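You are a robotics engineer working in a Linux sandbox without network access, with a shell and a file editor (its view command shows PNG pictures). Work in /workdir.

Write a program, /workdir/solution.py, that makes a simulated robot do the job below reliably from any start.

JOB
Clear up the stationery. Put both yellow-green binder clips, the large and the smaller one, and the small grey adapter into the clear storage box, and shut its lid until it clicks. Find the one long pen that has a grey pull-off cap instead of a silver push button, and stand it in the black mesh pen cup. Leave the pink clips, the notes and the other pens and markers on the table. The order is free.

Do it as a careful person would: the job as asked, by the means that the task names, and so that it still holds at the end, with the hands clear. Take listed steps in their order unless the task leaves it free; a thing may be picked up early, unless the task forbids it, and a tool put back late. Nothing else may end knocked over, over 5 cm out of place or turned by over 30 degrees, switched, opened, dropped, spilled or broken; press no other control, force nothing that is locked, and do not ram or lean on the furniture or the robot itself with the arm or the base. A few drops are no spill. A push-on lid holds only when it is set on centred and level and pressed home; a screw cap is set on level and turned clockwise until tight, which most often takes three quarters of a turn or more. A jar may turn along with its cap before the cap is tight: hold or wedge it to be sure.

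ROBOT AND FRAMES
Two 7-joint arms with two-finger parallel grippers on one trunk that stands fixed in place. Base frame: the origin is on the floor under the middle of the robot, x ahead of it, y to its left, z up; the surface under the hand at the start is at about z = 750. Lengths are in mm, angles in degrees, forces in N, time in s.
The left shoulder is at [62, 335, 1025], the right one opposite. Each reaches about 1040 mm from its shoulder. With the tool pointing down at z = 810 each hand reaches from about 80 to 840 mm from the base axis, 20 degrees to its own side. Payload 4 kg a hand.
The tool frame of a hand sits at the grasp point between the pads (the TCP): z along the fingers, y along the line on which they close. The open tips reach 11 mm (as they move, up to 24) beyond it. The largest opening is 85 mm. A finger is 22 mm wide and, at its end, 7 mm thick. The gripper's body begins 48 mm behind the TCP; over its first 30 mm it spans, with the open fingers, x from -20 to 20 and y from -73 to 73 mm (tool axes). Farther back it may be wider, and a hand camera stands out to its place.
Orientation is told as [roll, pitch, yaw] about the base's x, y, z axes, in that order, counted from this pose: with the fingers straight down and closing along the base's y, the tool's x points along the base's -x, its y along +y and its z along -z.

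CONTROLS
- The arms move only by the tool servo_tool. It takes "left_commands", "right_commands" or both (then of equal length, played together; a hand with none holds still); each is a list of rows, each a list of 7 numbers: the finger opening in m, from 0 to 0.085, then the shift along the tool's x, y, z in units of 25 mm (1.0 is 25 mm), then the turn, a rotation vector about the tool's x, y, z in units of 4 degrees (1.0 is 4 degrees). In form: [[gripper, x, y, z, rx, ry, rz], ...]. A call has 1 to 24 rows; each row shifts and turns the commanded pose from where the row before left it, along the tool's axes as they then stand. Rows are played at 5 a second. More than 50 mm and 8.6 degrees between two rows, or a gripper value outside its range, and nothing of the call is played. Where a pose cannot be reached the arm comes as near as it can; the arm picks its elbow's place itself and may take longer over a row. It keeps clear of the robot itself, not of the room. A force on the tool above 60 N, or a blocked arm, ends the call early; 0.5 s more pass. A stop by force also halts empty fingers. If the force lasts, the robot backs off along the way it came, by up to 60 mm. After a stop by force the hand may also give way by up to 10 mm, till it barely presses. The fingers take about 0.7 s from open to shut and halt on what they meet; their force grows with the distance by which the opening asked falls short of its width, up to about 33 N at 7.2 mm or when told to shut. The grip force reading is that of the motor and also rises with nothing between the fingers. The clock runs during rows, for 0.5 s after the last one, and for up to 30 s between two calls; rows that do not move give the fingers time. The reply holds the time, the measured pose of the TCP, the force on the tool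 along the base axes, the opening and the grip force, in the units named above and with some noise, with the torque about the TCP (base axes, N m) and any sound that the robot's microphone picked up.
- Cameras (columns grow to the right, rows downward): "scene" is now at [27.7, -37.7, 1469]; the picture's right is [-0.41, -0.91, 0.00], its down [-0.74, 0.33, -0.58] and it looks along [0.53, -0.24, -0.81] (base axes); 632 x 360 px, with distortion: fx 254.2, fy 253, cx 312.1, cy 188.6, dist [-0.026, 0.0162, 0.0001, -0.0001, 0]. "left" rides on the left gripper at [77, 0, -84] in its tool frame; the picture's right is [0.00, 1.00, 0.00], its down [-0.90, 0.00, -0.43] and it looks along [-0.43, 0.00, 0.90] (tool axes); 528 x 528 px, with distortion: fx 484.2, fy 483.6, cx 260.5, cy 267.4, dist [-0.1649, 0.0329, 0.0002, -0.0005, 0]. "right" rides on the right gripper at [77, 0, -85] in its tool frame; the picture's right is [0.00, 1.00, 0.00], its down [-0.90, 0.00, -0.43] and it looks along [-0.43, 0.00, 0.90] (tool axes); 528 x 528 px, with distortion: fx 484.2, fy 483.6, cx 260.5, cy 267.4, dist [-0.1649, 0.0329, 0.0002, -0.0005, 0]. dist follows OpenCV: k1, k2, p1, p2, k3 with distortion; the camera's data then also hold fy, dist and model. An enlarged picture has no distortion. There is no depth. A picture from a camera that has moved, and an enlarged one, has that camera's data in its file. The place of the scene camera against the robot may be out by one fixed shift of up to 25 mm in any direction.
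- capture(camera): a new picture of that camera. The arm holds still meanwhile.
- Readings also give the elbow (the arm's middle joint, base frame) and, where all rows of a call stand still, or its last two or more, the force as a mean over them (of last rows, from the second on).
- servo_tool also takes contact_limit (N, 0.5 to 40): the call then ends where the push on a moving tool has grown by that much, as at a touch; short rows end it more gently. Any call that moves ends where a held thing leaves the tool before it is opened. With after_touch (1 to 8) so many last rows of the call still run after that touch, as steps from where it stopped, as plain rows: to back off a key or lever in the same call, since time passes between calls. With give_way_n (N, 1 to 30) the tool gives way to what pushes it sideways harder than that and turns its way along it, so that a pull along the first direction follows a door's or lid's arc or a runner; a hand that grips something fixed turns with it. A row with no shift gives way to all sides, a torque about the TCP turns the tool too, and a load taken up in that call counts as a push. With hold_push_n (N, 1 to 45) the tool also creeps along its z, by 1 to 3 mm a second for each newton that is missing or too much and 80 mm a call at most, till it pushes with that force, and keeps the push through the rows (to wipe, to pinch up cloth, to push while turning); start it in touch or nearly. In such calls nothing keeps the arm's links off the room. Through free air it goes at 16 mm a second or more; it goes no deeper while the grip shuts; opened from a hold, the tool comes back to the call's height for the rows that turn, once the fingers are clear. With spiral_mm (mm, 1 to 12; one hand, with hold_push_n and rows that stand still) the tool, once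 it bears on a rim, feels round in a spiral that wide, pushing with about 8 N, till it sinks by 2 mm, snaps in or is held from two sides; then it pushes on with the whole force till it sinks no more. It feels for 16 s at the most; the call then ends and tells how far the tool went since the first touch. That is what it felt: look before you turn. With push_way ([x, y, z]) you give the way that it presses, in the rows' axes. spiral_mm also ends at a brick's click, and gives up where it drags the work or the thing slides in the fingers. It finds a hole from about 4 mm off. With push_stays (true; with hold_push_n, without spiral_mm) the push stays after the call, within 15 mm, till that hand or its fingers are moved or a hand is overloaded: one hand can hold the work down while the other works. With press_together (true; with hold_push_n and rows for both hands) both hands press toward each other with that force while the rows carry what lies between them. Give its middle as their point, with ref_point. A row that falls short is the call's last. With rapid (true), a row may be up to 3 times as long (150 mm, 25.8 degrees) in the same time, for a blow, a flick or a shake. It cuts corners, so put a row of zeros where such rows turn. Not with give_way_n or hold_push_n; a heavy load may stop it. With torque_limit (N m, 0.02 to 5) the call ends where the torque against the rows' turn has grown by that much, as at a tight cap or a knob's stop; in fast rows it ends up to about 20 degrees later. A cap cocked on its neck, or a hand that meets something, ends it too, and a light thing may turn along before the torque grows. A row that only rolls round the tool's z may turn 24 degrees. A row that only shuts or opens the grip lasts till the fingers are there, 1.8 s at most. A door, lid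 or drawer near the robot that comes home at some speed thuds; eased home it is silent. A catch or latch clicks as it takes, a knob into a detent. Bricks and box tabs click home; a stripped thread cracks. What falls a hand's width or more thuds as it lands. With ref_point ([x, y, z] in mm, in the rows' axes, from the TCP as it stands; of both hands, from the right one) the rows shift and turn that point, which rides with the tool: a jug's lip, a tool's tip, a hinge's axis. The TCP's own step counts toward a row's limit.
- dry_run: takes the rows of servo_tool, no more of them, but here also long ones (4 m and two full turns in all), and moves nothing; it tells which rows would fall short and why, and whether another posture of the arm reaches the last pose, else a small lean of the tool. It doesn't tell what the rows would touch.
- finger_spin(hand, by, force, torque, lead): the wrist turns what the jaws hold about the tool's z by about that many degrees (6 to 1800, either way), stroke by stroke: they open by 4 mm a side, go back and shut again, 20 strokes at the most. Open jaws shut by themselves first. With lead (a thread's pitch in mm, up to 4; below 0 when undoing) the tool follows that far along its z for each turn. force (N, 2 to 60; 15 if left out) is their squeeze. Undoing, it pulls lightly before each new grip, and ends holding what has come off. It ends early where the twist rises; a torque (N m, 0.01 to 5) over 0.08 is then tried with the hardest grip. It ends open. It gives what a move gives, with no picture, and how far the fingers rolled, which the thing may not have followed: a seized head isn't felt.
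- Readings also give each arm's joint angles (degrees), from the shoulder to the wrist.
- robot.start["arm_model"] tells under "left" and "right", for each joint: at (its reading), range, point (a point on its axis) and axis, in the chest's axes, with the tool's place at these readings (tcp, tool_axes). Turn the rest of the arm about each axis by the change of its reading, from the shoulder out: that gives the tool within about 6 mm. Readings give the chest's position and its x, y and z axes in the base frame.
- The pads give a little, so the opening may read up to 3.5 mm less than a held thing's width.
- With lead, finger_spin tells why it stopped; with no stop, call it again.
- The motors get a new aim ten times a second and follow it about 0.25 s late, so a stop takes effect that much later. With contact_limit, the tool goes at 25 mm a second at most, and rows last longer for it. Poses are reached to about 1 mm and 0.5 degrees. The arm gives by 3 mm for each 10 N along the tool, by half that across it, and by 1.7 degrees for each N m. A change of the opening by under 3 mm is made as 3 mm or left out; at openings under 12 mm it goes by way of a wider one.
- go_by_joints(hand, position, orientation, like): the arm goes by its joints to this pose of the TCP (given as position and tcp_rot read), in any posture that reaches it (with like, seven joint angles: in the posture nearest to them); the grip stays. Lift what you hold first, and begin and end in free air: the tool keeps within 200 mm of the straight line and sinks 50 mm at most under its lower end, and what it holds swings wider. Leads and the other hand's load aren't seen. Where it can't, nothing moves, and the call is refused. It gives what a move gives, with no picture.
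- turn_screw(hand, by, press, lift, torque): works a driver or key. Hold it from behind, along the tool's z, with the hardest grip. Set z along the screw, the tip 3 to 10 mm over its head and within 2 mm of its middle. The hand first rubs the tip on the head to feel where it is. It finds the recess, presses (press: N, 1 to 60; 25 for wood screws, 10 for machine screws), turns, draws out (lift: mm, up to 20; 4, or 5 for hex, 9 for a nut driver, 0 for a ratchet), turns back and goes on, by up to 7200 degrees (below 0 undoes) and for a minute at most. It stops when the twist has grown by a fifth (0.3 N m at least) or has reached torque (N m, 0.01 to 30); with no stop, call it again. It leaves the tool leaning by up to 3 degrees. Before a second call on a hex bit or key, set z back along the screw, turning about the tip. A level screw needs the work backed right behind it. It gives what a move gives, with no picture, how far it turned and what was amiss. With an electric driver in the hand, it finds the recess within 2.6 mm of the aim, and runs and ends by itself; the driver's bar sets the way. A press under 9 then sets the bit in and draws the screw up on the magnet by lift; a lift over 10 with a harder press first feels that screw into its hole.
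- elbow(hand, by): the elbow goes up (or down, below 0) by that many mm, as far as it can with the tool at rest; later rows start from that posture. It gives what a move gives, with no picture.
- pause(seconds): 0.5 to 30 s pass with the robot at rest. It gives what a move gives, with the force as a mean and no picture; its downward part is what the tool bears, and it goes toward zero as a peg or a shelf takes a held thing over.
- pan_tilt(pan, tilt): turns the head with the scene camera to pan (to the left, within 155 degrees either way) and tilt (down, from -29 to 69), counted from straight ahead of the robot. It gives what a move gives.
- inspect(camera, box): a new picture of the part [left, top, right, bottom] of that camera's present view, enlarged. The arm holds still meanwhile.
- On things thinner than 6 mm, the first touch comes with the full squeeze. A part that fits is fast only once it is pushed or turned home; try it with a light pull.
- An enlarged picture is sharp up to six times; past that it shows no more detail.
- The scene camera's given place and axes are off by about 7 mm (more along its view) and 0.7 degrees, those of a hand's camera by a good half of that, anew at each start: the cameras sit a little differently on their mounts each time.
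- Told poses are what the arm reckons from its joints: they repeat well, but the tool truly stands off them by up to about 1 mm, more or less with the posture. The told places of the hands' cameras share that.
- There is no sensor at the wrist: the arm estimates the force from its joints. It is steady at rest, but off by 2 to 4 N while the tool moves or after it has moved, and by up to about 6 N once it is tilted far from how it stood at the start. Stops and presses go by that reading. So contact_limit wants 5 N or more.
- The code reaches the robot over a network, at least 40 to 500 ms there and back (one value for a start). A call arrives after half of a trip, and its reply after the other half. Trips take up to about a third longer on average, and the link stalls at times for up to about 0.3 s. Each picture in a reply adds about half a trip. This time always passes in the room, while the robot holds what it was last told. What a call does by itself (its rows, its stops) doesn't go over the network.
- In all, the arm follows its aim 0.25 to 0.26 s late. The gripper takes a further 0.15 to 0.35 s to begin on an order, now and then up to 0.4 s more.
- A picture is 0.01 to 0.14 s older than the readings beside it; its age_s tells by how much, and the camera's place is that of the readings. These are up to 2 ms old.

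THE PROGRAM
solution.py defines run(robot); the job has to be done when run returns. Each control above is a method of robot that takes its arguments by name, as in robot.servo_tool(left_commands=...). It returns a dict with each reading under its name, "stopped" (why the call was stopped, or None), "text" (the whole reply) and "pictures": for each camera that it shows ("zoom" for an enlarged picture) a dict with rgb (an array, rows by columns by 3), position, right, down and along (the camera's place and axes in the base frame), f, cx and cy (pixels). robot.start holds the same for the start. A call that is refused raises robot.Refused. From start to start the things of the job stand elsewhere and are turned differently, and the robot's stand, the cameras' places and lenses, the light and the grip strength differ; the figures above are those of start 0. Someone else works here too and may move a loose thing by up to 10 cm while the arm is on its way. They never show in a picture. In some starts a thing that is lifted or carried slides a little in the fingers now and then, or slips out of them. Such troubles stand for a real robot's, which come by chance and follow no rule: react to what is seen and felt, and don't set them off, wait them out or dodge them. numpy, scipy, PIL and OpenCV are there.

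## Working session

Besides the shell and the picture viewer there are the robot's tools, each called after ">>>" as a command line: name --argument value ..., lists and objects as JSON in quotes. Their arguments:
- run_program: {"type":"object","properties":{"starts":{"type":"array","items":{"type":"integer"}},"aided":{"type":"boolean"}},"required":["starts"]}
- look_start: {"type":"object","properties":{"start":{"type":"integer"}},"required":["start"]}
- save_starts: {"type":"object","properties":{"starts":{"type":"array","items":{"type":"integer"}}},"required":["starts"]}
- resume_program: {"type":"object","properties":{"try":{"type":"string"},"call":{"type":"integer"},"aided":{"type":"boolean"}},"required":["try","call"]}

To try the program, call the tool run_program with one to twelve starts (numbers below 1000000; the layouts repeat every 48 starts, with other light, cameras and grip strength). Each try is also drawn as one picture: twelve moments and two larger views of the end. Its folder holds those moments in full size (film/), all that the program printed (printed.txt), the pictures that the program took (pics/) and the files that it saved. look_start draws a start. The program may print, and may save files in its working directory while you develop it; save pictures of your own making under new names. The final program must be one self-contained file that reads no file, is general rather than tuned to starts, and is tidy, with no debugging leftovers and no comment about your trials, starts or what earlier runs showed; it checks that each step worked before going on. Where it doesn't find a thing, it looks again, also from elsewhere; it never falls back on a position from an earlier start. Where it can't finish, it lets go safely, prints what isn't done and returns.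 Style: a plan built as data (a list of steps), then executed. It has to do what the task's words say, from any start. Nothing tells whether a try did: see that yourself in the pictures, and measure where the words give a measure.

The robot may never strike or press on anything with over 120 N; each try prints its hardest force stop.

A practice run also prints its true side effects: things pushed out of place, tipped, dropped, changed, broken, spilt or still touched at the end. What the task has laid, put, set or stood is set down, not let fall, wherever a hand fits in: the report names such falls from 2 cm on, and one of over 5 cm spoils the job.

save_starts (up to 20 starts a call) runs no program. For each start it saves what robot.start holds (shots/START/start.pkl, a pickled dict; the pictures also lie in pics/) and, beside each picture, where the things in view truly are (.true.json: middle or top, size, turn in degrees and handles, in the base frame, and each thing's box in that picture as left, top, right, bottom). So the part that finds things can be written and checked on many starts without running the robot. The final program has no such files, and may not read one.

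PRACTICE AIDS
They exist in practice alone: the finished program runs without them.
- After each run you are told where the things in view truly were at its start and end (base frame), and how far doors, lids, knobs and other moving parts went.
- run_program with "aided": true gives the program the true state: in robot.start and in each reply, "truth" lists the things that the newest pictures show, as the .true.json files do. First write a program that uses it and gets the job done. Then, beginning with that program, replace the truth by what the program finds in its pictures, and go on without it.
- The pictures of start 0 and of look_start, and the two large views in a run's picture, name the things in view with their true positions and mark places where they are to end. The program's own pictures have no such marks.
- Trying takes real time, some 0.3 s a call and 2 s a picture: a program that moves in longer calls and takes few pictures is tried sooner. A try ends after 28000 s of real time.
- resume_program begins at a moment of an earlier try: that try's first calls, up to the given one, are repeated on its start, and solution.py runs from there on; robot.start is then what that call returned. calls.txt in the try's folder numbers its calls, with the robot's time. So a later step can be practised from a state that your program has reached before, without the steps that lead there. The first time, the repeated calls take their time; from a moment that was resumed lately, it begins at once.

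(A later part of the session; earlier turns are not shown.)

View /workdir/viz/s.png

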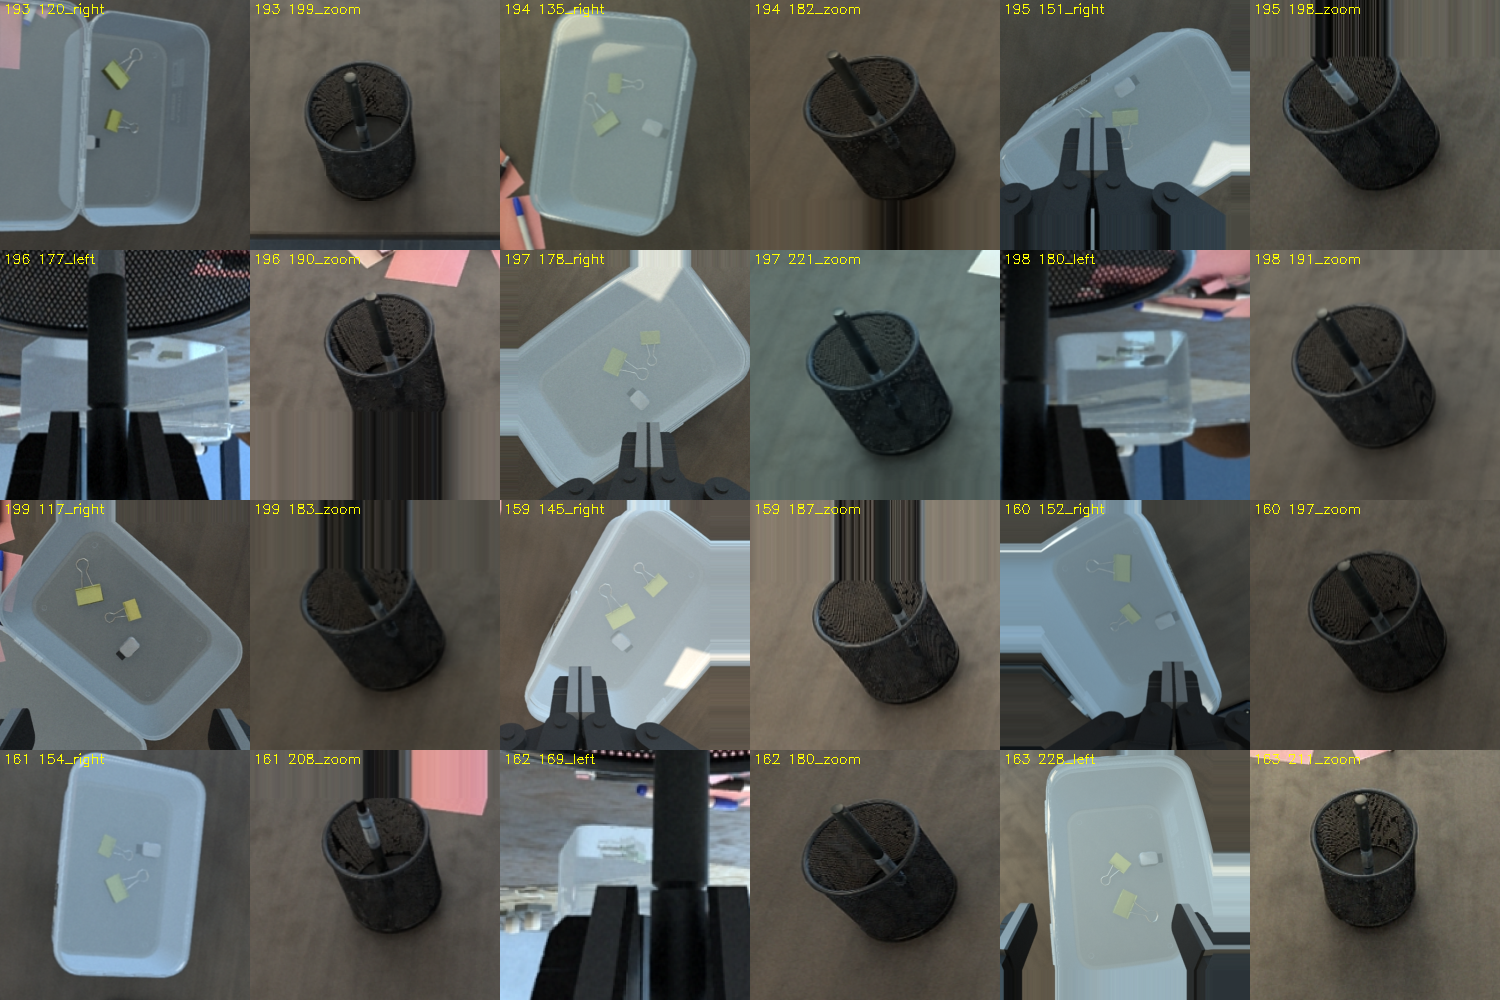

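```bash
cd /workdir && cat src/f_job.py | sed -n 1,330p
```

```text
# --------------------------------------------------------------------------- moving and looking

FEELING = {"step": 20.0, "contact_limit": 12.0}


class Hands:
    """The robot at its table: moves that keep clear of what is known to stand there, and pictures."""

    def __init__(self, robot):
        self.robot, self.room = robot, Planner()
        self.arms = [Arm(robot, side) for side in ("left", "right")]
        self.scene_camera, self.scene_shift = None, None
        self.dropped_at, self.stopped_at = None, None
        for arm in self.arms:
            self.view_of(arm, robot.start["pictures"][arm.side])

    def holder(self):
        return next((arm for arm in self.arms if arm.load), None)

    def move(self, arm, poses, **options):
        """Follows the poses; returns why the move ended early, unless that was the loss of what the hand held."""
        stop, arm.parked = arm.follow(poses, **options), False
        if stop:
            self.stopped_at = arm.pose.point
        if arm.load and arm.read("width") < 2.0:
            arm.load, self.dropped_at = None, arm.pose.point[:2]
            raise Trouble("the thing slipped out of the fingers")
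        return stop

    def move_freely(self, arm, poses, **options):
        stop = self.move(arm, poses, **options)
        if stop:
            raise Trouble(f"the {arm.side} arm stopped on its way ({stop})")

    def back_out(self, arm):
        way, arm.way_out = [pose for pose in arm.way_out if pose.point[2] > arm.pose.point[2] + 1], []
        for n, pose in enumerate(way):
            arm.way_out = way[n:]
            self.move_freely(arm, [pose], step=35.0 if n else 15.0)
        arm.way_out = []

    def travel(self, arm, goal):
        """Takes the hand out of where it is, over everything, and down to the goal."""
        def over(pose, extra=0.0):
            return arm.eased(pose.moved(max(0.0, self.room.ceiling() + extra - lowest(pose, arm.balls())) * UP))

        self.back_out(arm)
        way = [over(pose) for pose in [arm.pose, *arm.sweep(over(arm.pose), over(goal))]]
        if not arm.can_follow(way + [goal]):
            log('cannot follow',arm.side,[p.point for p in way]) #DBG
            self.move_freely(arm, [over(arm.pose, 70.0)])
            if not arm.swing(over(goal, 70.0)):
                raise Trouble(f"the {arm.side} arm found no way there")
            way = way[-1:]
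        if way[-1].point[2] < goal.point[2] + 15:
            self.move_freely(arm, way + [goal])
        else:
            self.move_freely(arm, way)
            self.move_freely(arm, [goal], **FEELING)

    def park(self, arm):
        if not arm.parked:
            self.travel(arm, Pose(np.array([430.0, 540.0 * arm.outward, 1100.0]), aim(-50.0 * arm.outward)))
            arm.straighten()
            arm.parked = True

    def go(self, arm, goal):
        self.park(self.arms[arm is self.arms[0]])
        try:
            self.travel(arm, goal)
        except Trouble:
            arm.missed.append(goal)
            raise

    def hover(self, way):
        """Goes to the way's first pose."""
        self.back_out(way.arm)
        way.arm.opening = 0.0 if way.arm.load else way.opening
        self.go(way.arm, way.poses[0])

    def lower(self, way, tolerance):
        """Goes the last piece of the way by feel; a touch is fine within the tolerance of the goal."""
        way.arm.pose = way.arm.measured()
        stop = self.move(way.arm, way.poses[-1:], step=5.0, contact_limit=9.0)
        short = way.arm.measured().point[2] - way.poses[-1].point[2]
        log('lowered',stop,way.arm.measured().point-way.poses[-1].point,way.arm.read('force'),'w',way.arm.read('width')) #DBG
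        if stop and short > tolerance:
            raise Trouble(f"the hand met something {short:.0f} mm above its goal")

    def release(self, way):
        way.arm.load = None
        way.arm.grip(way.opening)
        self.back_out(way.arm)

    def view_of(self, arm, picture):
        """The hand's picture as a view; the open fingers in it tell where the camera really sits."""
        pose = arm.measured()
        if arm.read("width") > FULL_OPENING - 1.5 and arm.camera_trust < 0.85:
            shift, trust = camera_shift(View(picture), pose)
            if trust > arm.camera_trust and length(shift) < 16:
                arm.camera_shift, arm.camera_trust = shift, trust
            log('camera',arm.side,shift,trust) #DBG
        view = View(picture, pose.axes @ arm.camera_shift)
        view.hide(pose, arm.balls())
        return view

    def picture(self, arm):
        reply = self.robot.capture(camera=arm.side)
        log_truth(reply, arm) #DBG
        return self.view_of(arm, reply["pictures"][arm.side])

    def look(self, target, distance, arms=None, **wishes):
        """A picture of the target from the camera of the hand that holds something, or else of the best placed one."""
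        arms = [self.holder()] if self.holder() else arms or self.arms
        ways = [self.room.look(arm, target, distance, **wishes) for arm in arms]
        way = cheapest(replace(way, cost=way.cost + 25 * way.arm.parked) for way in ways if way)
        if way is None:
            raise Trouble("no hand camera reaches a view of that place")
        self.back_out(way.arm)
        way.arm.opening = 0.0 if way.arm.load else FULL_OPENING
        self.go(way.arm, way.poses[0])
        return self.picture(way.arm)

    def survey(self):
        """Enlarged pictures of the whole table from the head, with the arms out of the way."""
        for arm in self.arms:
            self.park(arm)
        if self.scene_camera is None:
            self.robot.pan_tilt(pan=0.0, tilt=52.0)
            self.scene_camera = View(self.robot.capture(camera="scene")["pictures"]["scene"])
        near, far = (190, 560), (520, 1150)
        parts = [(near, (-560, -130)), (near, (-190, 240)), (near, (180, 610)), (far, (-560, 60)), (far, (-20, 610))]
        return [self.zoom(np.array(list(product(x, y, (TABLE, TABLE + 50))))) for x, y in parts]

    def zoom(self, points):
        pixels = np.clip(self.scene_camera.project(points), 0, np.array(self.scene_camera.hidden.shape[::-1]) - 1)
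        reply = self.robot.inspect(camera="scene", box=[int(v) for v in (*pixels.min(0), *pixels.max(0))])
        log_truth(reply) #DBG
        return self.scene_view(reply["pictures"]["zoom"])

    def scene_view(self, picture):
        return View(picture, unsure=True) if self.scene_shift is None else View(picture, self.scene_shift)


# --------------------------------------------------------------------------- the job

@dataclass(frozen=True)
class Kind:
    """A kind of loose thing: how it is found, how many there are, where it goes, how the fingers lean for it."""
    name: str
    find: object
    count: int
    destination: object
    pitch: float = 0.0


CLIPS = Kind("yellow-green clip", find_clips, 2, Planner.into_box)
ADAPTERS = Kind("adapter", find_adapters, 1, Planner.into_box)
PENS = Kind("capped pen", find_pens, 1, Planner.into_cup, 37.5)
HAND_OVER_COST, EASY_SWING_COST = 120.0, 45.0


class Job(Hands):
    def __init__(self, robot):
        super().__init__(robot)
        self.scene, self.table, self.box_home = [], None, None
        self.expected, self.emptied = {}, []

    def search_places(self):
        """Places that together cover the table, those that box, lid and cup may hide coming first."""
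        hiding = [solid.mean(0)[:2] for thing in (self.room.box, self.room.cup) if thing for solid in thing.solids()]
        rows = [[(x, y) for y in range(-380, 450, 200)] for x in (340, 570, 800)]
        behind = [xy + 70 * unit(bearing(xy))[:2] for xy in hiding]
        return np.array(behind + rows[0] + rows[1][::-1] + rows[2], float)

    def search(self, find, name):
        for xy in self.search_places():
            seen = find([self.look(at_height(xy, TABLE + 50), 480)], around(xy, 320))
            if seen:
                return seen
        raise Missing(f"the {name} is nowhere to be seen")

    def look_at_box(self, afresh=False, lid=None, raised=False):
        """Measures the box with a hand camera, and its lid's angle if that is in doubt; `lid` is the likeliest one.

        With `afresh`, the box may stand any way round, and two views in a row have to agree on it.
        With `raised`, the lid is known not to lie on the box.
        """
        eyes = []
        for distance, slant in ((460, 15), (520, 35), (580, 15), (460, 35)):
            box = self.room.box
            middle = box.frame.place([0.4 * box.lid, 0, 60])
            view = self.look(middle, distance, slant=slant, avoid=eyes)
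            eyes.append(view.position)
            seen = find_box([view], around(middle, 330), None if afresh else box)
            if seen:
                if box.lid not in Box.AT_REST and seen.lid != Box.OPEN:
                    seen.lid = lid_angle(view, seen, lid or box.lid, raised)
                self.room.box = seen
                log('box',self.room.box) #DBG
                if not afresh or seen.apart_from(box) < 90:
                    return
        raise Trouble("the box is not where it stood")

    def look_at_cup(self):
        cup, eyes = self.room.cup or self.search(find_cup, "pen cup"), []
        for distance, slant in ((330, 25), (380, 35), (420, 10)):
            view = self.look(cup.frame.place([0, 0, 50]), distance, slant=slant, avoid=eyes)
            eyes.append(view.position)
            self.room.cup = find_cup([view], around(cup.xy, 190), cup)
            if self.room.cup:
                return
        raise Trouble("the pen cup is not where it stood")

    def take_stock(self, place):
        """Measures cup and box afresh if they can have got near this place; returns whether one has been moved."""
        cup, box = self.room.cup, self.room.box
        if cup and cup.distance(place) < 250:
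            self.look_at_cup()
        if box and box.distance(place) < 250:
            self.look_at_box()
        return any(old and old.apart_from(new) > 11 for old, new in ((cup, self.room.cup), (box, self.room.box)))

    def recover(self):
        """Looks what stands where a hand has last been stopped."""
        place, self.stopped_at = self.stopped_at, None
        if place is not None:
            self.take_stock(place)

    def left_to_check(self, way, table=None):
        """Whether the hand has left the way to take stock, as its picture casts doubt on what stands near the goal."""
        view, goal = self.picture(way.arm), way.poses[-1].point
        near = [vessel for vessel in (self.room.cup, self.room.box) if vessel and vessel.distance(goal) < 150]
        crowded = table is not None and newly_taken(view, *table) > 2000
        doubt = crowded or any(out_of_place(view, vessel) for vessel in near)
        log('  doubt',doubt,table and newly_taken(view,*table)) #DBG
        if doubt and self.take_stock(goal):
            raise Trouble("the box or the cup has been moved")
        return doubt

    def approach(self, way, table=None):
        """Goes along the way as far as its last pose but one; `table` is how the table round the goal has looked."""
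        log('approach',way.arm.side,way.poses[-1].point,np.array(unaim(way.poses[-1].axes)),'cost',way.cost,'open',way.opening,'t',way.arm.reply['clock']) #DBG
        self.hover(way)
        if self.left_to_check(way, table):
            self.hover(way)
        way.arm.way_out = way.poses[-2::-1]
        self.move_freely(way.arm, way.poses[1:-1], **FEELING)

    def find_the_box(self):
        """Finds the box, at first from the head and else from the hands; it then shows how the head's camera is off."""
        rough = None
        if not self.scene:
            self.scene = self.survey()
            rough, self.room.cup = find_box(self.scene, WORK_AREA), find_cup(self.scene, WORK_AREA)
        self.room.box = rough or self.search(find_box, "box")
        self.look_at_box(afresh=True)
        shift = self.room.box.frame.point - (rough or self.room.box).frame.point
        self.scene_shift = shift * (length(shift) < 75)
        self.scene = [self.scene_view(view.data) for view in self.scene]
        log('scene shift',shift,self.room.cup) #DBG

    def on_table(self, kind, views, area, cell, least):
        """The things of this kind that the views show within reach and outside the box, the surest first.

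        Those under the open lid show only dimly, and are judged more mildly.
        """
        box = self.room.box
        things = [replace(thing, score=thing.score ** 0.5) if box.covers(thing.xy) else thing
                  for thing in kind.find(views, area, cell) if 170 < thing.xy[0] < 960 and not box.holds(thing.xy)]
        log('see',kind.name,[(t.xy,round(t.yaw),t.shape.height,round(t.score,2)) for t in things]) #DBG
        return sorted((thing for thing in things if thing.score > least), key=lambda thing: -thing.score)

    def likely_places(self, kind):
        """Where to look for a thing, the likeliest places first."""
        if kind in self.expected:
            yield self.expected.pop(kind)
        if self.dropped_at is not None:
            xy, self.dropped_at, self.scene = self.dropped_at, None, []
            yield xy
        for thing in self.on_table(kind, self.scene, WORK_AREA, 1.0, 0.25) if self.scene else []:
            if not any(length(thing.xy - xy) < 30 for xy in self.emptied):
                yield thing.xy
        self.scene, self.emptied = self.survey(), []
        yield from (thing.xy for thing in self.on_table(kind, self.scene, WORK_AREA, 1.0, 0.08)[:3])
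        if self.room.box.lid == Box.OPEN:
            yield from self.room.box.frame.place([(2 * Box.HALF_U, v, 0) for v in (-55, 55)])[:, :2]
        yield from self.search_places()

    def look_for(self, kind, xy):
        """A close look round this place, and another one if the thing shows only at the picture's side."""
        for _ in range(2):
            arms = [arm for arm in self.arms if kind.pitch == 0 or arm.outward > 0]
            view = self.look(at_height(xy, TABLE + 5), 260, arms)
            things = self.on_table(kind, [view], around(xy, 190), 0.6, 0.25)
            if not things:
                return None
            thing = max(things, key=lambda thing: thing.score - length(thing.xy - xy) / 300)
            self.table = free_room([view], around(thing.xy, 130), 1.0)
            if length(thing.xy - xy) < 60:
                break
            xy = thing.xy
        return thing

    def locate(self, kind):
        for xy in self.likely_places(kind):
            thing = self.look_for(kind, xy)
            if thing:
                self.expected[kind] = thing.xy
                return thing
        raise Missing(f"no {kind.name} is to be seen on the table")

    def plan_grasp(self, kind, thing, arms):
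        """The best way to take the thing, with an eye on getting it to its place."""
        ways = []
        for way in filter(None, (self.room.grasp(arm, thing, self.table, kind.pitch) for arm in arms)):
            onward = kind.destination(self.room, way.arm, Load.gripped(thing, way))
            later = min(onward.cost if onward else np.inf, HAND_OVER_COST)
            ways.append(replace(way, cost=way.cost + later + 6 * way.arm.parked))
        return cheapest(ways)

    def uncover(self, kind, thing):
        """Slides the box aside over bare table, where its open lid keeps the hands from the thing."""
        box = self.room.box
        if box.lid == Box.OPEN and box.from_floor(thing.xy, lid=True) < 60:
            view = self.look(box.frame.place([-20, 0, 60]), 560)
            table = free_room([view], around(box.xy, 330), 2.0)
            for goal in self.room.box_aside(thing, table, view.position)[:15]:
                slides = (self.room.box_slide(arm, goal) for arm in self.arms)
```

```bash
cd /workdir && cat src/d_vision.py; ls runs/034_start163/pics/*.png | sed -n 170,240p | xargs -n1 basename | tr '\n' ' '; cat dev/pics.py
```

```text
# --------------------------------------------------------------------------- seeing

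WORK_AREA = ((150.0, 1130.0), (-560.0, 620.0))
OPEN_MIDDLE = np.array([480.0, -40.0])


class View:
    """A picture with its camera, whose height may be `unsure`; `hidden` marks the robot's own fingers."""

    def __init__(self, picture, shift=np.zeros(3), unsure=False):
        self.data, self.unsure = picture, unsure
        self.position = np.array(picture["position"], float) + shift
        self.axes = np.array([picture["right"], picture["down"], picture["along"]], float).T
        self.log = np.log(np.asarray(picture["rgb"], np.float32) + 8)
        self.hidden = np.zeros(self.log.shape[:2], np.uint8)

    def project(self, points):
        x, y, z = np.moveaxis((points - self.position) @ self.axes, -1, 0)
        z = np.maximum(z, 1.0)
        x, y = np.clip(x / z, -1.3, 1.3), np.clip(y / z, -1.3, 1.3)
        k1, k2, p1, p2, k3 = self.data.get("dist", np.zeros(5))
        r = x * x + y * y
        radial = 1 + r * (k1 + r * (k2 + r * k3))
        x, y = x * radial + 2 * p1 * x * y + p2 * (r + 2 * x * x), y * radial + p1 * (r + 2 * y * y) + 2 * p2 * x * y
        f = self.data["f"]
        return np.stack([f * x + self.data["cx"], self.data.get("fy", f) * y + self.data["cy"]], -1)

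    def margin(self, pixels):
        """How far these pixels lie inside the picture; below zero where it shows nothing of the room."""
        rows, columns = self.hidden.shape
        inside = np.minimum(pixels, [columns - 1, rows - 1] - pixels).min(-1)
        x, y = np.moveaxis(np.clip(pixels, 0, [columns - 1, rows - 1]).astype(int), -1, 0)
        return np.where(self.hidden[y, x], -1.0, inside)

    def hide(self, pose, balls):
        centres = pose.place(balls[:, :3])
        depths = (centres - self.position) @ self.axes[:, 2]
        for pixel, depth, radius in zip(self.project(centres), depths, balls[:, 3]):
            if depth > 45:
                size = int(self.data["f"] * (1.2 * radius + 2) / depth)
                cv2.circle(self.hidden, tuple(pixel.astype(int)), size, 1, -1)


def pick_up(image, pixels):
    pixels = pixels.astype(np.float32)
    return cv2.remap(image, pixels[..., 0], pixels[..., 1], cv2.INTER_LINEAR, borderMode=cv2.BORDER_REPLICATE)


class PlanView:
    """The views laid flat on a level plane: rows run along x, columns along y."""

    def __init__(self, views, z, area, cell):
        self.area, self.origin, self.cell = area, np.array([area[0][0], area[1][0]]), cell
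        x, y = np.meshgrid(np.arange(*area[0], cell), np.arange(*area[1], cell), indexing="ij")
        self.points = np.stack([x, y, np.full_like(x, z)], -1)
        self.log, best = np.zeros(x.shape + (3,), np.float32), np.zeros(x.shape)
        for view in views:
            pixels = view.project(self.points)
            margin = view.margin(pixels)
            pixel_size = (view.position[2] - z) / view.data["f"]
            image = cv2.GaussianBlur(view.log, (0, 0), max(0.5, 0.4 * cell / pixel_size))
            self.log[margin > best] = pick_up(image, pixels)[margin > best]
            best = np.maximum(best, margin)
        self.seen = best > 0
        if self.seen.any():
            self.log[~self.seen] = np.median(self.log[self.seen], 0)

    def xy(self, row, column):
        return self.origin + self.cell * np.array([row, column], float)

    def read(self, image, points):
        cells = (np.asarray(points)[..., :2] - self.origin) / self.cell
        return ndimage.map_coordinates(image, np.moveaxis(cells, -1, 0), order=1, mode="nearest")

    def disc(self, diameter):
        size = int(diameter / self.cell) | 1
        return cv2.getStructuringElement(cv2.MORPH_ELLIPSE, (size, size))


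def around(xy, reach):
    return [(xy[0] - reach, xy[0] + reach), (xy[1] - reach, xy[1] + reach)]


def silhouette(view, solids, spacing):
    """Points on the joint outline of convex solids, as weights of their corners, with outward normals."""
    corners = [view.project(solid).astype(np.float32) for solid in solids]
    hulls = [cv2.convexHull(c, returnPoints=False)[:, 0] for c in corners]
    offsets = np.cumsum([0] + [len(c) for c in corners])
    weights, normals = [], []
    for n, (pixels, hull) in enumerate(zip(corners, hulls)):
        ring = np.append(hull, hull[0])
        run = np.append(0, np.cumsum(length(np.diff(pixels[ring], axis=0))))
        for place in np.interp(np.arange(0, run[-1], spacing), run, np.arange(len(ring))):
            side = min(int(place), len(hull) - 1)
            a, b, t = ring[side], ring[side + 1], place - side
            edge = pixels[b] - pixels[a]
            normal = np.array([edge[1], -edge[0]]) / (length(edge) + 1e-9)
            beside = tuple(map(float, pixels[a] + t * edge + 3 * normal))
            if all(cv2.pointPolygonTest(c[h], beside, False) < 0 for c, h in zip(corners, hulls)):
                weight = np.zeros(offsets[-1])
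                weight[offsets[n] + a], weight[offsets[n] + b] = 1 - t, t
                weights.append(weight)
                normals.append(normal)
    return np.reshape(weights, (-1, offsets[-1])), np.reshape(normals, (-1, 2))


def fit_silhouette(views, solids_at, guess, shade, searches=(10, 6, 3, 2), contrast=0.04):
    """Moves a model until its outline lies on edges where `shade` falls outward.

    `shade` holds weights for the log colours; None takes any edge.
    Returns the model's parameters and the share of its visible outline that found an edge.
    """
    images = [cv2.GaussianBlur(v.log @ np.float32(shade or (1 / 3,) * 3), (0, 0), 0.9) for v in views]
    values, share = np.array(guess, float), 0.0
    for search in searches:
        steps = np.arange(-search - 1, search + 1.01, 0.5)
        corners = [np.vstack(solids_at(values + nudge)) for nudge in np.vstack([0 * values, 0.1 * np.eye(len(values))])]
        slopes, offsets, found = [], [], []
        for view, image in zip(views, images):
            weights, normals = silhouette(view, solids_at(values), 5.0)
            pixels = [view.project(weights @ c) for c in corners]
            line = pixels[0][:, None] + steps[:, None] * normals[:, None]
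            shown = view.margin(line).min(1) > 0
            if shown.any():
                profile = pick_up(image, line[shown])
                fall = (profile[:, :-4] - profile[:, 4:]) / 2
                fall = np.maximum(fall, 0) if shade else np.abs(fall)
                best = (np.sqrt(fall) * np.exp(-0.3 * (steps[2:-2] / search) ** 2)).argmax(1)
                offsets.append(steps[2:-2][best])
                found.append(fall[np.arange(len(best)), best] > contrast)
                slopes.append(np.stack([((p - pixels[0]) * normals).sum(1)[shown] / 0.1 for p in pixels[1:]], 1))
        if not found or np.concatenate(found).sum() < 30:
            return values, 0.0
        slopes, offsets, found = np.vstack(slopes), np.concatenate(offsets), np.concatenate(found)
        change = np.zeros(len(values))
        for _ in range(8):
            trust = found / (1 + ((offsets - slopes @ change) / (0.3 * search + 0.3)) ** 2) ** 2
            change = np.linalg.solve(slopes.T * trust @ slopes + 0.3 * np.eye(len(values)), slopes.T * trust @ offsets)
        values += change
        share = np.mean(found & (np.abs(offsets - slopes @ change) < 1.6))
    return values, share


def camera_shift(view, pose):
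    """How far the hand camera truly sits from its given place (tool axes), from where it sees the open fingers."""
    tip, half = tip_reach(FULL_OPENING), FULL_OPENING / 2
    pad, back = outline(11, 18.7, 4, 0) + [0, tip - 18.7, 0], outline(7, 20, 3, 0) + [0, tip - 27, 0]
    solids = [np.array([(x, side * (half + y), z) for x, z, _ in shape for y in faces])
              for shape, faces in ((pad, (0, 7)), (back, (7, 13.5))) for side in (-1, 1)]
    fits = [fit_silhouette([view], lambda shift: [pose.place(s - shift) for s in solids], guess, None, (14, 8, 4, 2, 2))
            for guess in product((-3, 3), (-3, 3), (0,))]
    return max(fits, key=lambda fit: fit[1])


def peaks(score, count, apart):
    """The cells of the highest values that lie some cells apart."""
    score = score.copy()
    for _ in range(count):
        row, column = np.unravel_index(score.argmax(), score.shape)
        yield row, column, score[row, column]
        score[max(0, row - apart):row + apart, max(0, column - apart):column + apart] = -np.inf


def edge_directions(plan):
    """The plan's edges as complex numbers: twice the normal's angle, and a size up to one."""
    along_x, along_y = (ndimage.gaussian_filter(plan.log[..., 2], 0.8, order=order) for order in ((1, 0), (0, 1)))
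    slope = along_x + 1j * along_y
    return slope ** 2 / (np.abs(slope) ** 2 + 0.025 ** 2) * ndimage.binary_erosion(plan.seen, iterations=3)


def outline_match(edges, cell, yaw, half_u, half_v):
    """For each cell, the share of a box-shaped outline round it that lies on edges."""
    u, v = np.mgrid[-55:56, -55:56] * cell
    c, s, _ = unit(yaw)
    rim = rounded_rectangle(u * c + v * s, v * c - u * s, half_u, half_v, 26)
    normal = sum(1j ** axis * np.gradient(rim, cell, axis=axis) for axis in (0, 1))
    pattern = normal ** 2 * np.exp(-0.5 * (rim / 2.5) ** 2)
    return sum(cv2.filter2D(np.float32(part(edges)), -1, np.float32(part(pattern)), borderType=cv2.BORDER_CONSTANT)
               for part in (np.real, np.imag)) / np.abs(pattern).sum()


def box_guesses(views, area, last):
    """Places and turns at which the outlines of a box's floor, its rim and the open lid beside that lie on edges."""
    top, bottom = (PlanView(views, TABLE + z, area, 2.5) for z in (Box.HINGE_HEIGHT, 1.0))
    top_edges, bottom_edges = edge_directions(top), edge_directions(bottom)
    allowed, matches = length(top.points[..., :2] - last.xy) < 125 if last else 1.0, []
    for angle in last.yaw + np.arange(-45.0, 46.0, 3.0) if last else np.arange(0.0, 180.0, 3.0):
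        rim = outline_match(top_edges, top.cell, angle, 70, 110)
        body = rim + ndimage.maximum_filter(outline_match(bottom_edges, top.cell, angle, 68, 108), 3)
        for yaw in (angle,) if last else (angle, angle - 180.0):
            beside = ndimage.shift(ndimage.maximum_filter(rim, 3), -2 * Box.HALF_U * unit(yaw)[:2] / top.cell, order=0)
            score = (body + beside * (last is None or last.lid != Box.SHUT)) * allowed
            matches += [(match, Box(top.xy(row, column), yaw)) for row, column, match in peaks(score, 3, 20)]
    guesses = []
    for match, box in sorted(matches, key=lambda pair: -pair[0])[:200]:
        if match > 0.5 and all(box.apart_from(other) > 60 for _, other in guesses):
            guesses.append((match, box))
    return guesses[:2 if last else 5]


def find_box(views, area, last=None):
    """The box whose outline fits best, or None; `last` is how it stood before."""
    def box_at(values, lid):
        return Box(values[:2], wrap(values[2]), lid, values[3])

    eye, unsure = views[0].position, views[0].unsure
    lids = (Box.OPEN,) if last is None else (last.lid,) if last.lid in Box.AT_REST else (last.lid, *Box.AT_REST)
    rises, most_rise = ((-36, -18, 0, 18, 36), 65) if unsure else ((0,), 26)
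    fits = []
    for (match, guess), rise, lid in product(box_guesses(views, area, last), rises, lids):
        parts = 2 if lid in Box.AT_REST else 1
        start = guess.xy + (eye[:2] - guess.xy) * rise / (eye[2] - TABLE)
        values, share = fit_silhouette(views, lambda values: box_at(values, lid).solids()[:parts],
                                       [*start, guess.yaw, rise], Box.SHADE, (8, 5, 3, 2))
        fits.append((match + share, share, box_at(values, lid)))
    merit, share, box = max(fits, key=lambda fit: fit[0], default=(0.0, 0.0, None))
    log('box',*(['merit %.2f share %.2f'%(merit,share),box.xy,box.yaw,box.lid,box.rise,'next',max([f[0] for f in fits if f[2].apart_from(box)>50],default=0.)] if box else [])) #DBG
    if share < 0.5 or merit < (1.2 if last else 1.8 if unsure else 2.3) or abs(box.rise) > most_rise:
        return None
    return box if unsure else replace(box, rise=0.0)


def lid_angle(view, box, expected, raised):
    """How far the lid stands open, by the edges along its rim; zero where it neither shows nor is known `raised`."""
    def rim_at(values):
        return replace(box, lid=values[0]).solids()[1:]

    guesses = np.arange(Box.FALLS, 186.0, 5.0)
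    fits = [fit_silhouette([view], rim_at, [guess], None, (8, 4, 2), 0.025) for guess in guesses]
    merit, angle = max(((share + 0.2 * (abs(angle - expected) < 10)) * (angle > Box.FALLS - 10), angle)
                       for (angle,), share in fits)
    log('lid angle %.0f merit %.2f expected %.0f'%(angle,merit,expected)) #DBG
    return Box.SHUT if merit < 0.75 and not raised else Box.OPEN if angle > 172 else angle


def find_cup(views, area, last=None):
    """The pen cup: a dark patch that has the outline of the upright cylinder."""
    plan = PlanView(views, TABLE + Cup.HEIGHT / 2, area, 3.0)
    shade = plan.log.mean(-1)
    dark = np.float32(np.clip(np.percentile(shade, 60) - shade, 0, 0.6))
    inner, outer = (np.float32(plan.disc(size)) for size in (84, 190))
    score = cv2.filter2D(dark, -1, inner / inner.sum()) - cv2.filter2D(dark, -1, outer / outer.sum())
    guesses = [plan.xy(row, column) for row, column, _ in peaks(score, 5, 8)] + ([last.xy] if last else [])
    fits = [fit_silhouette(views, lambda xy: Cup(xy).solids(), xy, Cup.SHADE, (24, 14, 8, 4, 2)) for xy in guesses]
    values, share = max(fits, key=lambda fit: fit[1])
    log('cup',np.round([f[1] for f in fits],2),values) #DBG
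    return Cup(values) if share > 0.6 else None


def out_of_place(view, vessel):
    """Whether a good part of the vessel's outline should be in this view, but does not show where it should."""
    corners, (weights, _) = np.vstack(vessel.solids()), silhouette(view, vessel.solids(), 5.0)
    if (view.margin(view.project(weights @ corners)) > 25).sum() < 40:
        log('  out of view',type(vessel).__name__,(view.margin(view.project(weights @ corners)) > 25).sum()) #DBG
        return False
    xy, share = fit_silhouette([view], lambda xy: replace(vessel, xy=xy).solids(), vessel.xy, vessel.SHADE,
                               (24, 12, 6, 3))
    log('  in place?',type(vessel).__name__,share,length(xy-vessel.xy)) #DBG
    return share < 0.5 or length(xy - vessel.xy) > 11


def rectangle_of(plan, patch):
    """The middle, length, width and direction of the smallest rectangle round a patch of cells."""
    middle, sides, angle = cv2.minAreaRect(np.argwhere(patch).astype(np.float32))
    return plan.xy(*middle), *(np.sort(sides)[::-1] + 0.6) * plan.cell, angle + 90.0 * (sides[1] > sides[0])


def patches(plan, shade, core, ring, least, count):
    """Patches whose `shade` stands out from a ring round them, each with that contrast."""
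    inner = cv2.erode(shade, plan.disc(core))
    outer, hole = np.float32(plan.disc(ring)), plan.disc(0.75 * ring)
    outer -= np.pad(hole, (len(outer) - len(hole)) // 2)
    contrast = (inner - cv2.filter2D(shade, -1, outer / outer.sum())) * plan.seen
    taken = np.zeros(shade.shape, bool)
    for row, column, height in peaks(contrast, count, int(10 / plan.cell)):
        if height > least and not taken[row, column]:
            above = np.uint8(shade > inner[row, column] - 0.4 * height)
            labels = cv2.connectedComponents(cv2.morphologyEx(above, cv2.MORPH_OPEN, plan.disc(0.5 * core)))[1]
            patch = labels == labels[row, column]
            if patch.sum() * plan.cell ** 2 < 1600:
                taken |= patch
                yield patch, height


def mean_over(plan, image, thing, along, across):
    """The image's median over a rectangle that is given in the thing's frame."""
    u, v = grid(np.linspace(*along, 9), np.linspace(*across, 5))
    return np.median(plan.read(image, thing.frame.place(np.stack([u, v, 0 * u], -1))))


def find_clips(views, area, cell):
    """The yellow-green clips, each as the wedge whose outline covers its patch of colour best."""
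    plan = PlanView(views, TABLE + 6, area, cell)
    green = cv2.GaussianBlur(plan.log @ np.float32([-1, 2, -1]), (0, 0), 0.7 / cell)
    light, eye, clips = plan.log.mean(-1), views[0].position, []
    wires = cv2.dilate(cv2.morphologyEx(light, cv2.MORPH_TOPHAT, plan.disc(7)), plan.disc(5))
    for patch, contrast in patches(plan, np.maximum(green, np.median(green)), 9, 64, 0.1, 6):
        cells = plan.points[patch][:, :2]
        if len(cells) * cell ** 2 < 150 or np.median((plan.log[..., 1] - plan.log[..., 2])[patch]) < 0.1:
            continue
        fits = []
        for shape, yaw in product((LARGE_CLIP, SMALL_CLIP), np.arange(0.0, 360.0, 3.0)):
            corners = Placed(cells.mean(0), yaw).frame.place(shape.corners)
            flat = eye + (corners - eye) * (TABLE + 6 - eye[2]) / (corners[:, 2:] - eye[2])
            hull = cv2.convexHull(np.float32(flat[:, :2] - cells.mean(0)))[:, 0]
            moments = cv2.moments(hull)
            middle = np.array([moments["m10"], moments["m01"]]) / moments["m00"]
            normals = (np.roll(hull, -1, 0) - hull) @ [[0, -1], [1, 0]]
            inside = ((cells - cells.mean(0) + middle) @ normals.T < (normals * hull).sum(1)).all(1).sum() * cell ** 2
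            overlap = inside / (moments["m00"] + len(cells) * cell ** 2 - inside)
            clip, tip = Thing(cells.mean(0) - middle, yaw, shape, overlap), shape.balls[-1, 0]
            handles = mean_over(plan, wires, clip, (0.4 * tip, tip), (-5, 5))
            fits.append((overlap + 0.15 * min(handles / 0.2, 1), clip))
        clip = max(fits, key=lambda fit: fit[0])[1]
        clip.dbg=(round(float(contrast),2),round(float(clip.score),2),len(cells)*cell**2) #DBG
        clips.append(replace(clip, score=clip.score * min(contrast / 0.2, 1)))
        clips[-1].dbg=clip.dbg #DBG
    return [clip for clip in clips if clip.score > 0.4]


def likeness(*misfits):
    """One for a perfect match, falling with each misfit, which counts in units of its tolerance."""
    return float(np.exp(-0.5 * np.sum(np.square(misfits))))


def find_adapters(views, area, cell):
    """Light grey blocks of the adapter's size, flat or on edge, with a dark plug at one end."""
    adapters = []
    for shape, width, certainty in ((ADAPTER, 18.5, 1.0), (ADAPTER_ON_EDGE, 13.0, 0.8)):
        plan = PlanView(views, TABLE + shape.height - 1, area, cell)
        light = plan.log.mean(-1)
        for patch, contrast in patches(plan, light, 0.65 * width, 46, 0.1, 25):
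            xy, long, wide, yaw = rectangle_of(plan, patch)
            red, green, blue = np.median(plan.log[patch], 0)
            ends = [Thing(xy, yaw + flip, shape) for flip in (0, 180)]
            plugs = [mean_over(plan, light, end, (long / 2 + 2, long / 2 + 6), (-width / 5, width / 5)) for end in ends]
            beside = np.median([mean_over(plan, light, end, (-8, 8), (v, v + 5)) for end in ends for v in (16, 24)])
            fill = patch.sum() * cell ** 2 / (long * wide)
            score = likeness((long - 24.5) / 3.5, (wide - width) / 3, min(fill - 0.82, 0) / 0.1,
                             min(contrast - 0.45, 0) / 0.3, (red - green + 0.04) / 0.08, (green - blue) / 0.1,
                             max(min(plugs) - beside + 0.03, 0) / 0.12)
            adapters.append(replace(ends[int(np.argmin(plugs))], score=certainty * score))
            adapters[-1].dbg=np.round([long,wide,fill,contrast,red-green,green-blue,min(plugs)-beside],2).tolist() #DBG
    return [adapter for adapter in adapters if adapter.score > 0.02
            and not any(other.score > adapter.score and length(other.xy - adapter.xy) < 15 for other in adapters)]


def find_pens(views, area, cell):
    """Pens with a white label between a short black end and a long dark grip and cap, and no silver at either end."""
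    plan = PlanView(views, TABLE + 7, area, cell)
    light, pens = plan.log.mean(-1), []
    layers = (light, 2 * (plan.log[..., 0] - plan.log[..., 2]))
    for patch, _ in patches(plan, light, 4, 30, 0.2, 80):
        xy, long, wide, yaw = rectangle_of(plan, patch)
        for flip in (0, 180) if 24 < long < 58 and wide < 15 else ():
            pen = Thing(xy + 29 * unit(yaw + flip)[:2], yaw + flip, PEN)
            label, dark, distinct = mean_over(plan, light, pen, (-40, -18), (-1.5, 1.5)), [], []
            for span in ((-68, -58), (0, 28), (34, 50), (54, 66)):
                lanes = np.array([[mean_over(plan, layer, pen, span, (v - 0.5, v + 0.5)) for layer in layers]
                                  for v in (-16, 16, *range(-6, 7, 2))])
                distinct.append(min(length(lanes[2:] - table).max() for table in lanes[:2]))
                dark.append(label - np.median(lanes[4:7, 0]))
            pen.dbg=np.round([long,wide,*dark,*distinct],2) #DBG
            pen.score = likeness((long - 39) / 10, min(min(dark) - 0.7, 0) / 0.3,
                                 *(np.minimum(distinct, 0.4) - 0.4) / 0.15)
            pens.append(pen)
    return [pen for pen in pens if pen.score > 0.02]


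def free_room(views, area, cell):
    """A plan of the table, and for each of its cells the distance to the nearest thing or edge."""
    plan = PlanView(views, TABLE + 3, area, cell)
    light, tint = plan.log.mean(-1), plan.log - plan.log.mean(-1, keepdims=True)
    bare = plan.seen & (length(cv2.blur(tint, (3, 3)) - np.median(tint[plan.seen], 0)) < 0.11)
    usual = np.median(light[bare]) if bare.any() else 0.0
    weight = np.float32(bare & (np.abs(light - usual) < 0.5))
    ground = cv2.GaussianBlur(light * weight, (0, 0), 30 / cell) / (cv2.GaussianBlur(weight, (0, 0), 30 / cell) + 1e-6)
    bare &= np.abs(light - ground) < 0.22
    return plan, ndimage.distance_transform_edt(np.pad(bare, 1))[1:-1, 1:-1] * cell


def newly_taken(view, plan, free):
    """The area, in square mm, that was bare on this plan of the table and is not bare in the view."""
    now, free_now = free_room([view], plan.area, plan.cell)
    return ((free > 8) & (free_now == 0) & ndimage.binary_erosion(now.seen, iterations=6)).sum() * plan.cell ** 2

import json,cv2,numpy as np
def load(path):
    d=json.load(open(path[:-4]+'.json')); d['rgb']=cv2.imread(path)[:,:,::-1].copy()
    for k in('position','right','down','along'): d[k]=np.array(d[k],float)
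    return d
def project(d,P):
    Q=P-d['position']; z=Q@d['along']; x=Q@d['right']/z; y=Q@d['down']/z
    if 'dist' in d:
        k1,k2,p1,p2,k3=d['dist']; r=x*x+y*y; g=1+r*(k1+r*(k2+r*k3))
        x,y=x*g+2*p1*x*y+p2*(r+2*x*x),y*g+p1*(r+2*y*y)+2*p2*x*y
    return np.stack([d['f']*x+d['cx'],d.get('fy',d['f'])*y+d['cy']],-1)
def plane(d,o,a,b,ra,rb,s,grid=20):
    A,B=np.meshgrid(np.arange(ra[0],ra[1],1/s),np.arange(rb[0],rb[1],1/s))
    uv=project(d,np.array(o)+A[...,None]*np.array(a)+B[...,None]*np.array(b)).astype(np.float32)
    im=cv2.remap(d['rgb'],uv[...,0],uv[...,1],cv2.INTER_CUBIC)[:,:,::-1].copy()
    if grid:
        ov=im.copy()
        for x in range(-400,400,grid):
            if ra[0]<=x<ra[1]: cv2.line(ov,(int((x-ra[0])*s),0),(int((x-ra[0])*s),9999),(0,255,255),1); cv2.putText(im,str(x),(int((x-ra[0])*s)+2,12),0,.35,(0,255,0))
            if rb[0]<=x<rb[1]: cv2.line(ov,(0,int((x-rb[0])*s)),(9999,int((x-rb[0])*s)),(0,255,255),1); cv2.putText(im,str(x),(2,int((x-rb[0])*s)-2),0,.35,(0,255,0))
        im=cv2.addWeighted(im,.75,ov,.25,0)
    return im

def mosaic(pics,z=752,x=(180,1150),y=(-600,650),s=1.0):
    X,Y=np.meshgrid(np.arange(x[1],x[0],-1/s),np.arange(y[1],y[0],-1/s),indexing='ij')
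    P=np.stack([X,Y,np.full_like(X,z)],-1); out=np.zeros(X.shape+(3,),np.uint8); best=np.zeros(X.shape)
    for d in pics:
        uv=project(d,P).astype(np.float32); h,w=d['rgb'].shape[:2]
        m=np.minimum(np.minimum(uv[...,0],w-1-uv[...,0]),np.minimum(uv[...,1],h-1-uv[...,1]))
        im=cv2.remap(d['rgb'],uv[...,0],uv[...,1],cv2.INTER_LINEAR); k=m>best; out[k]=im[k]; best[k]=m[k]
    return outbasename: missing operand
Try 'basename --help' for more information.
```

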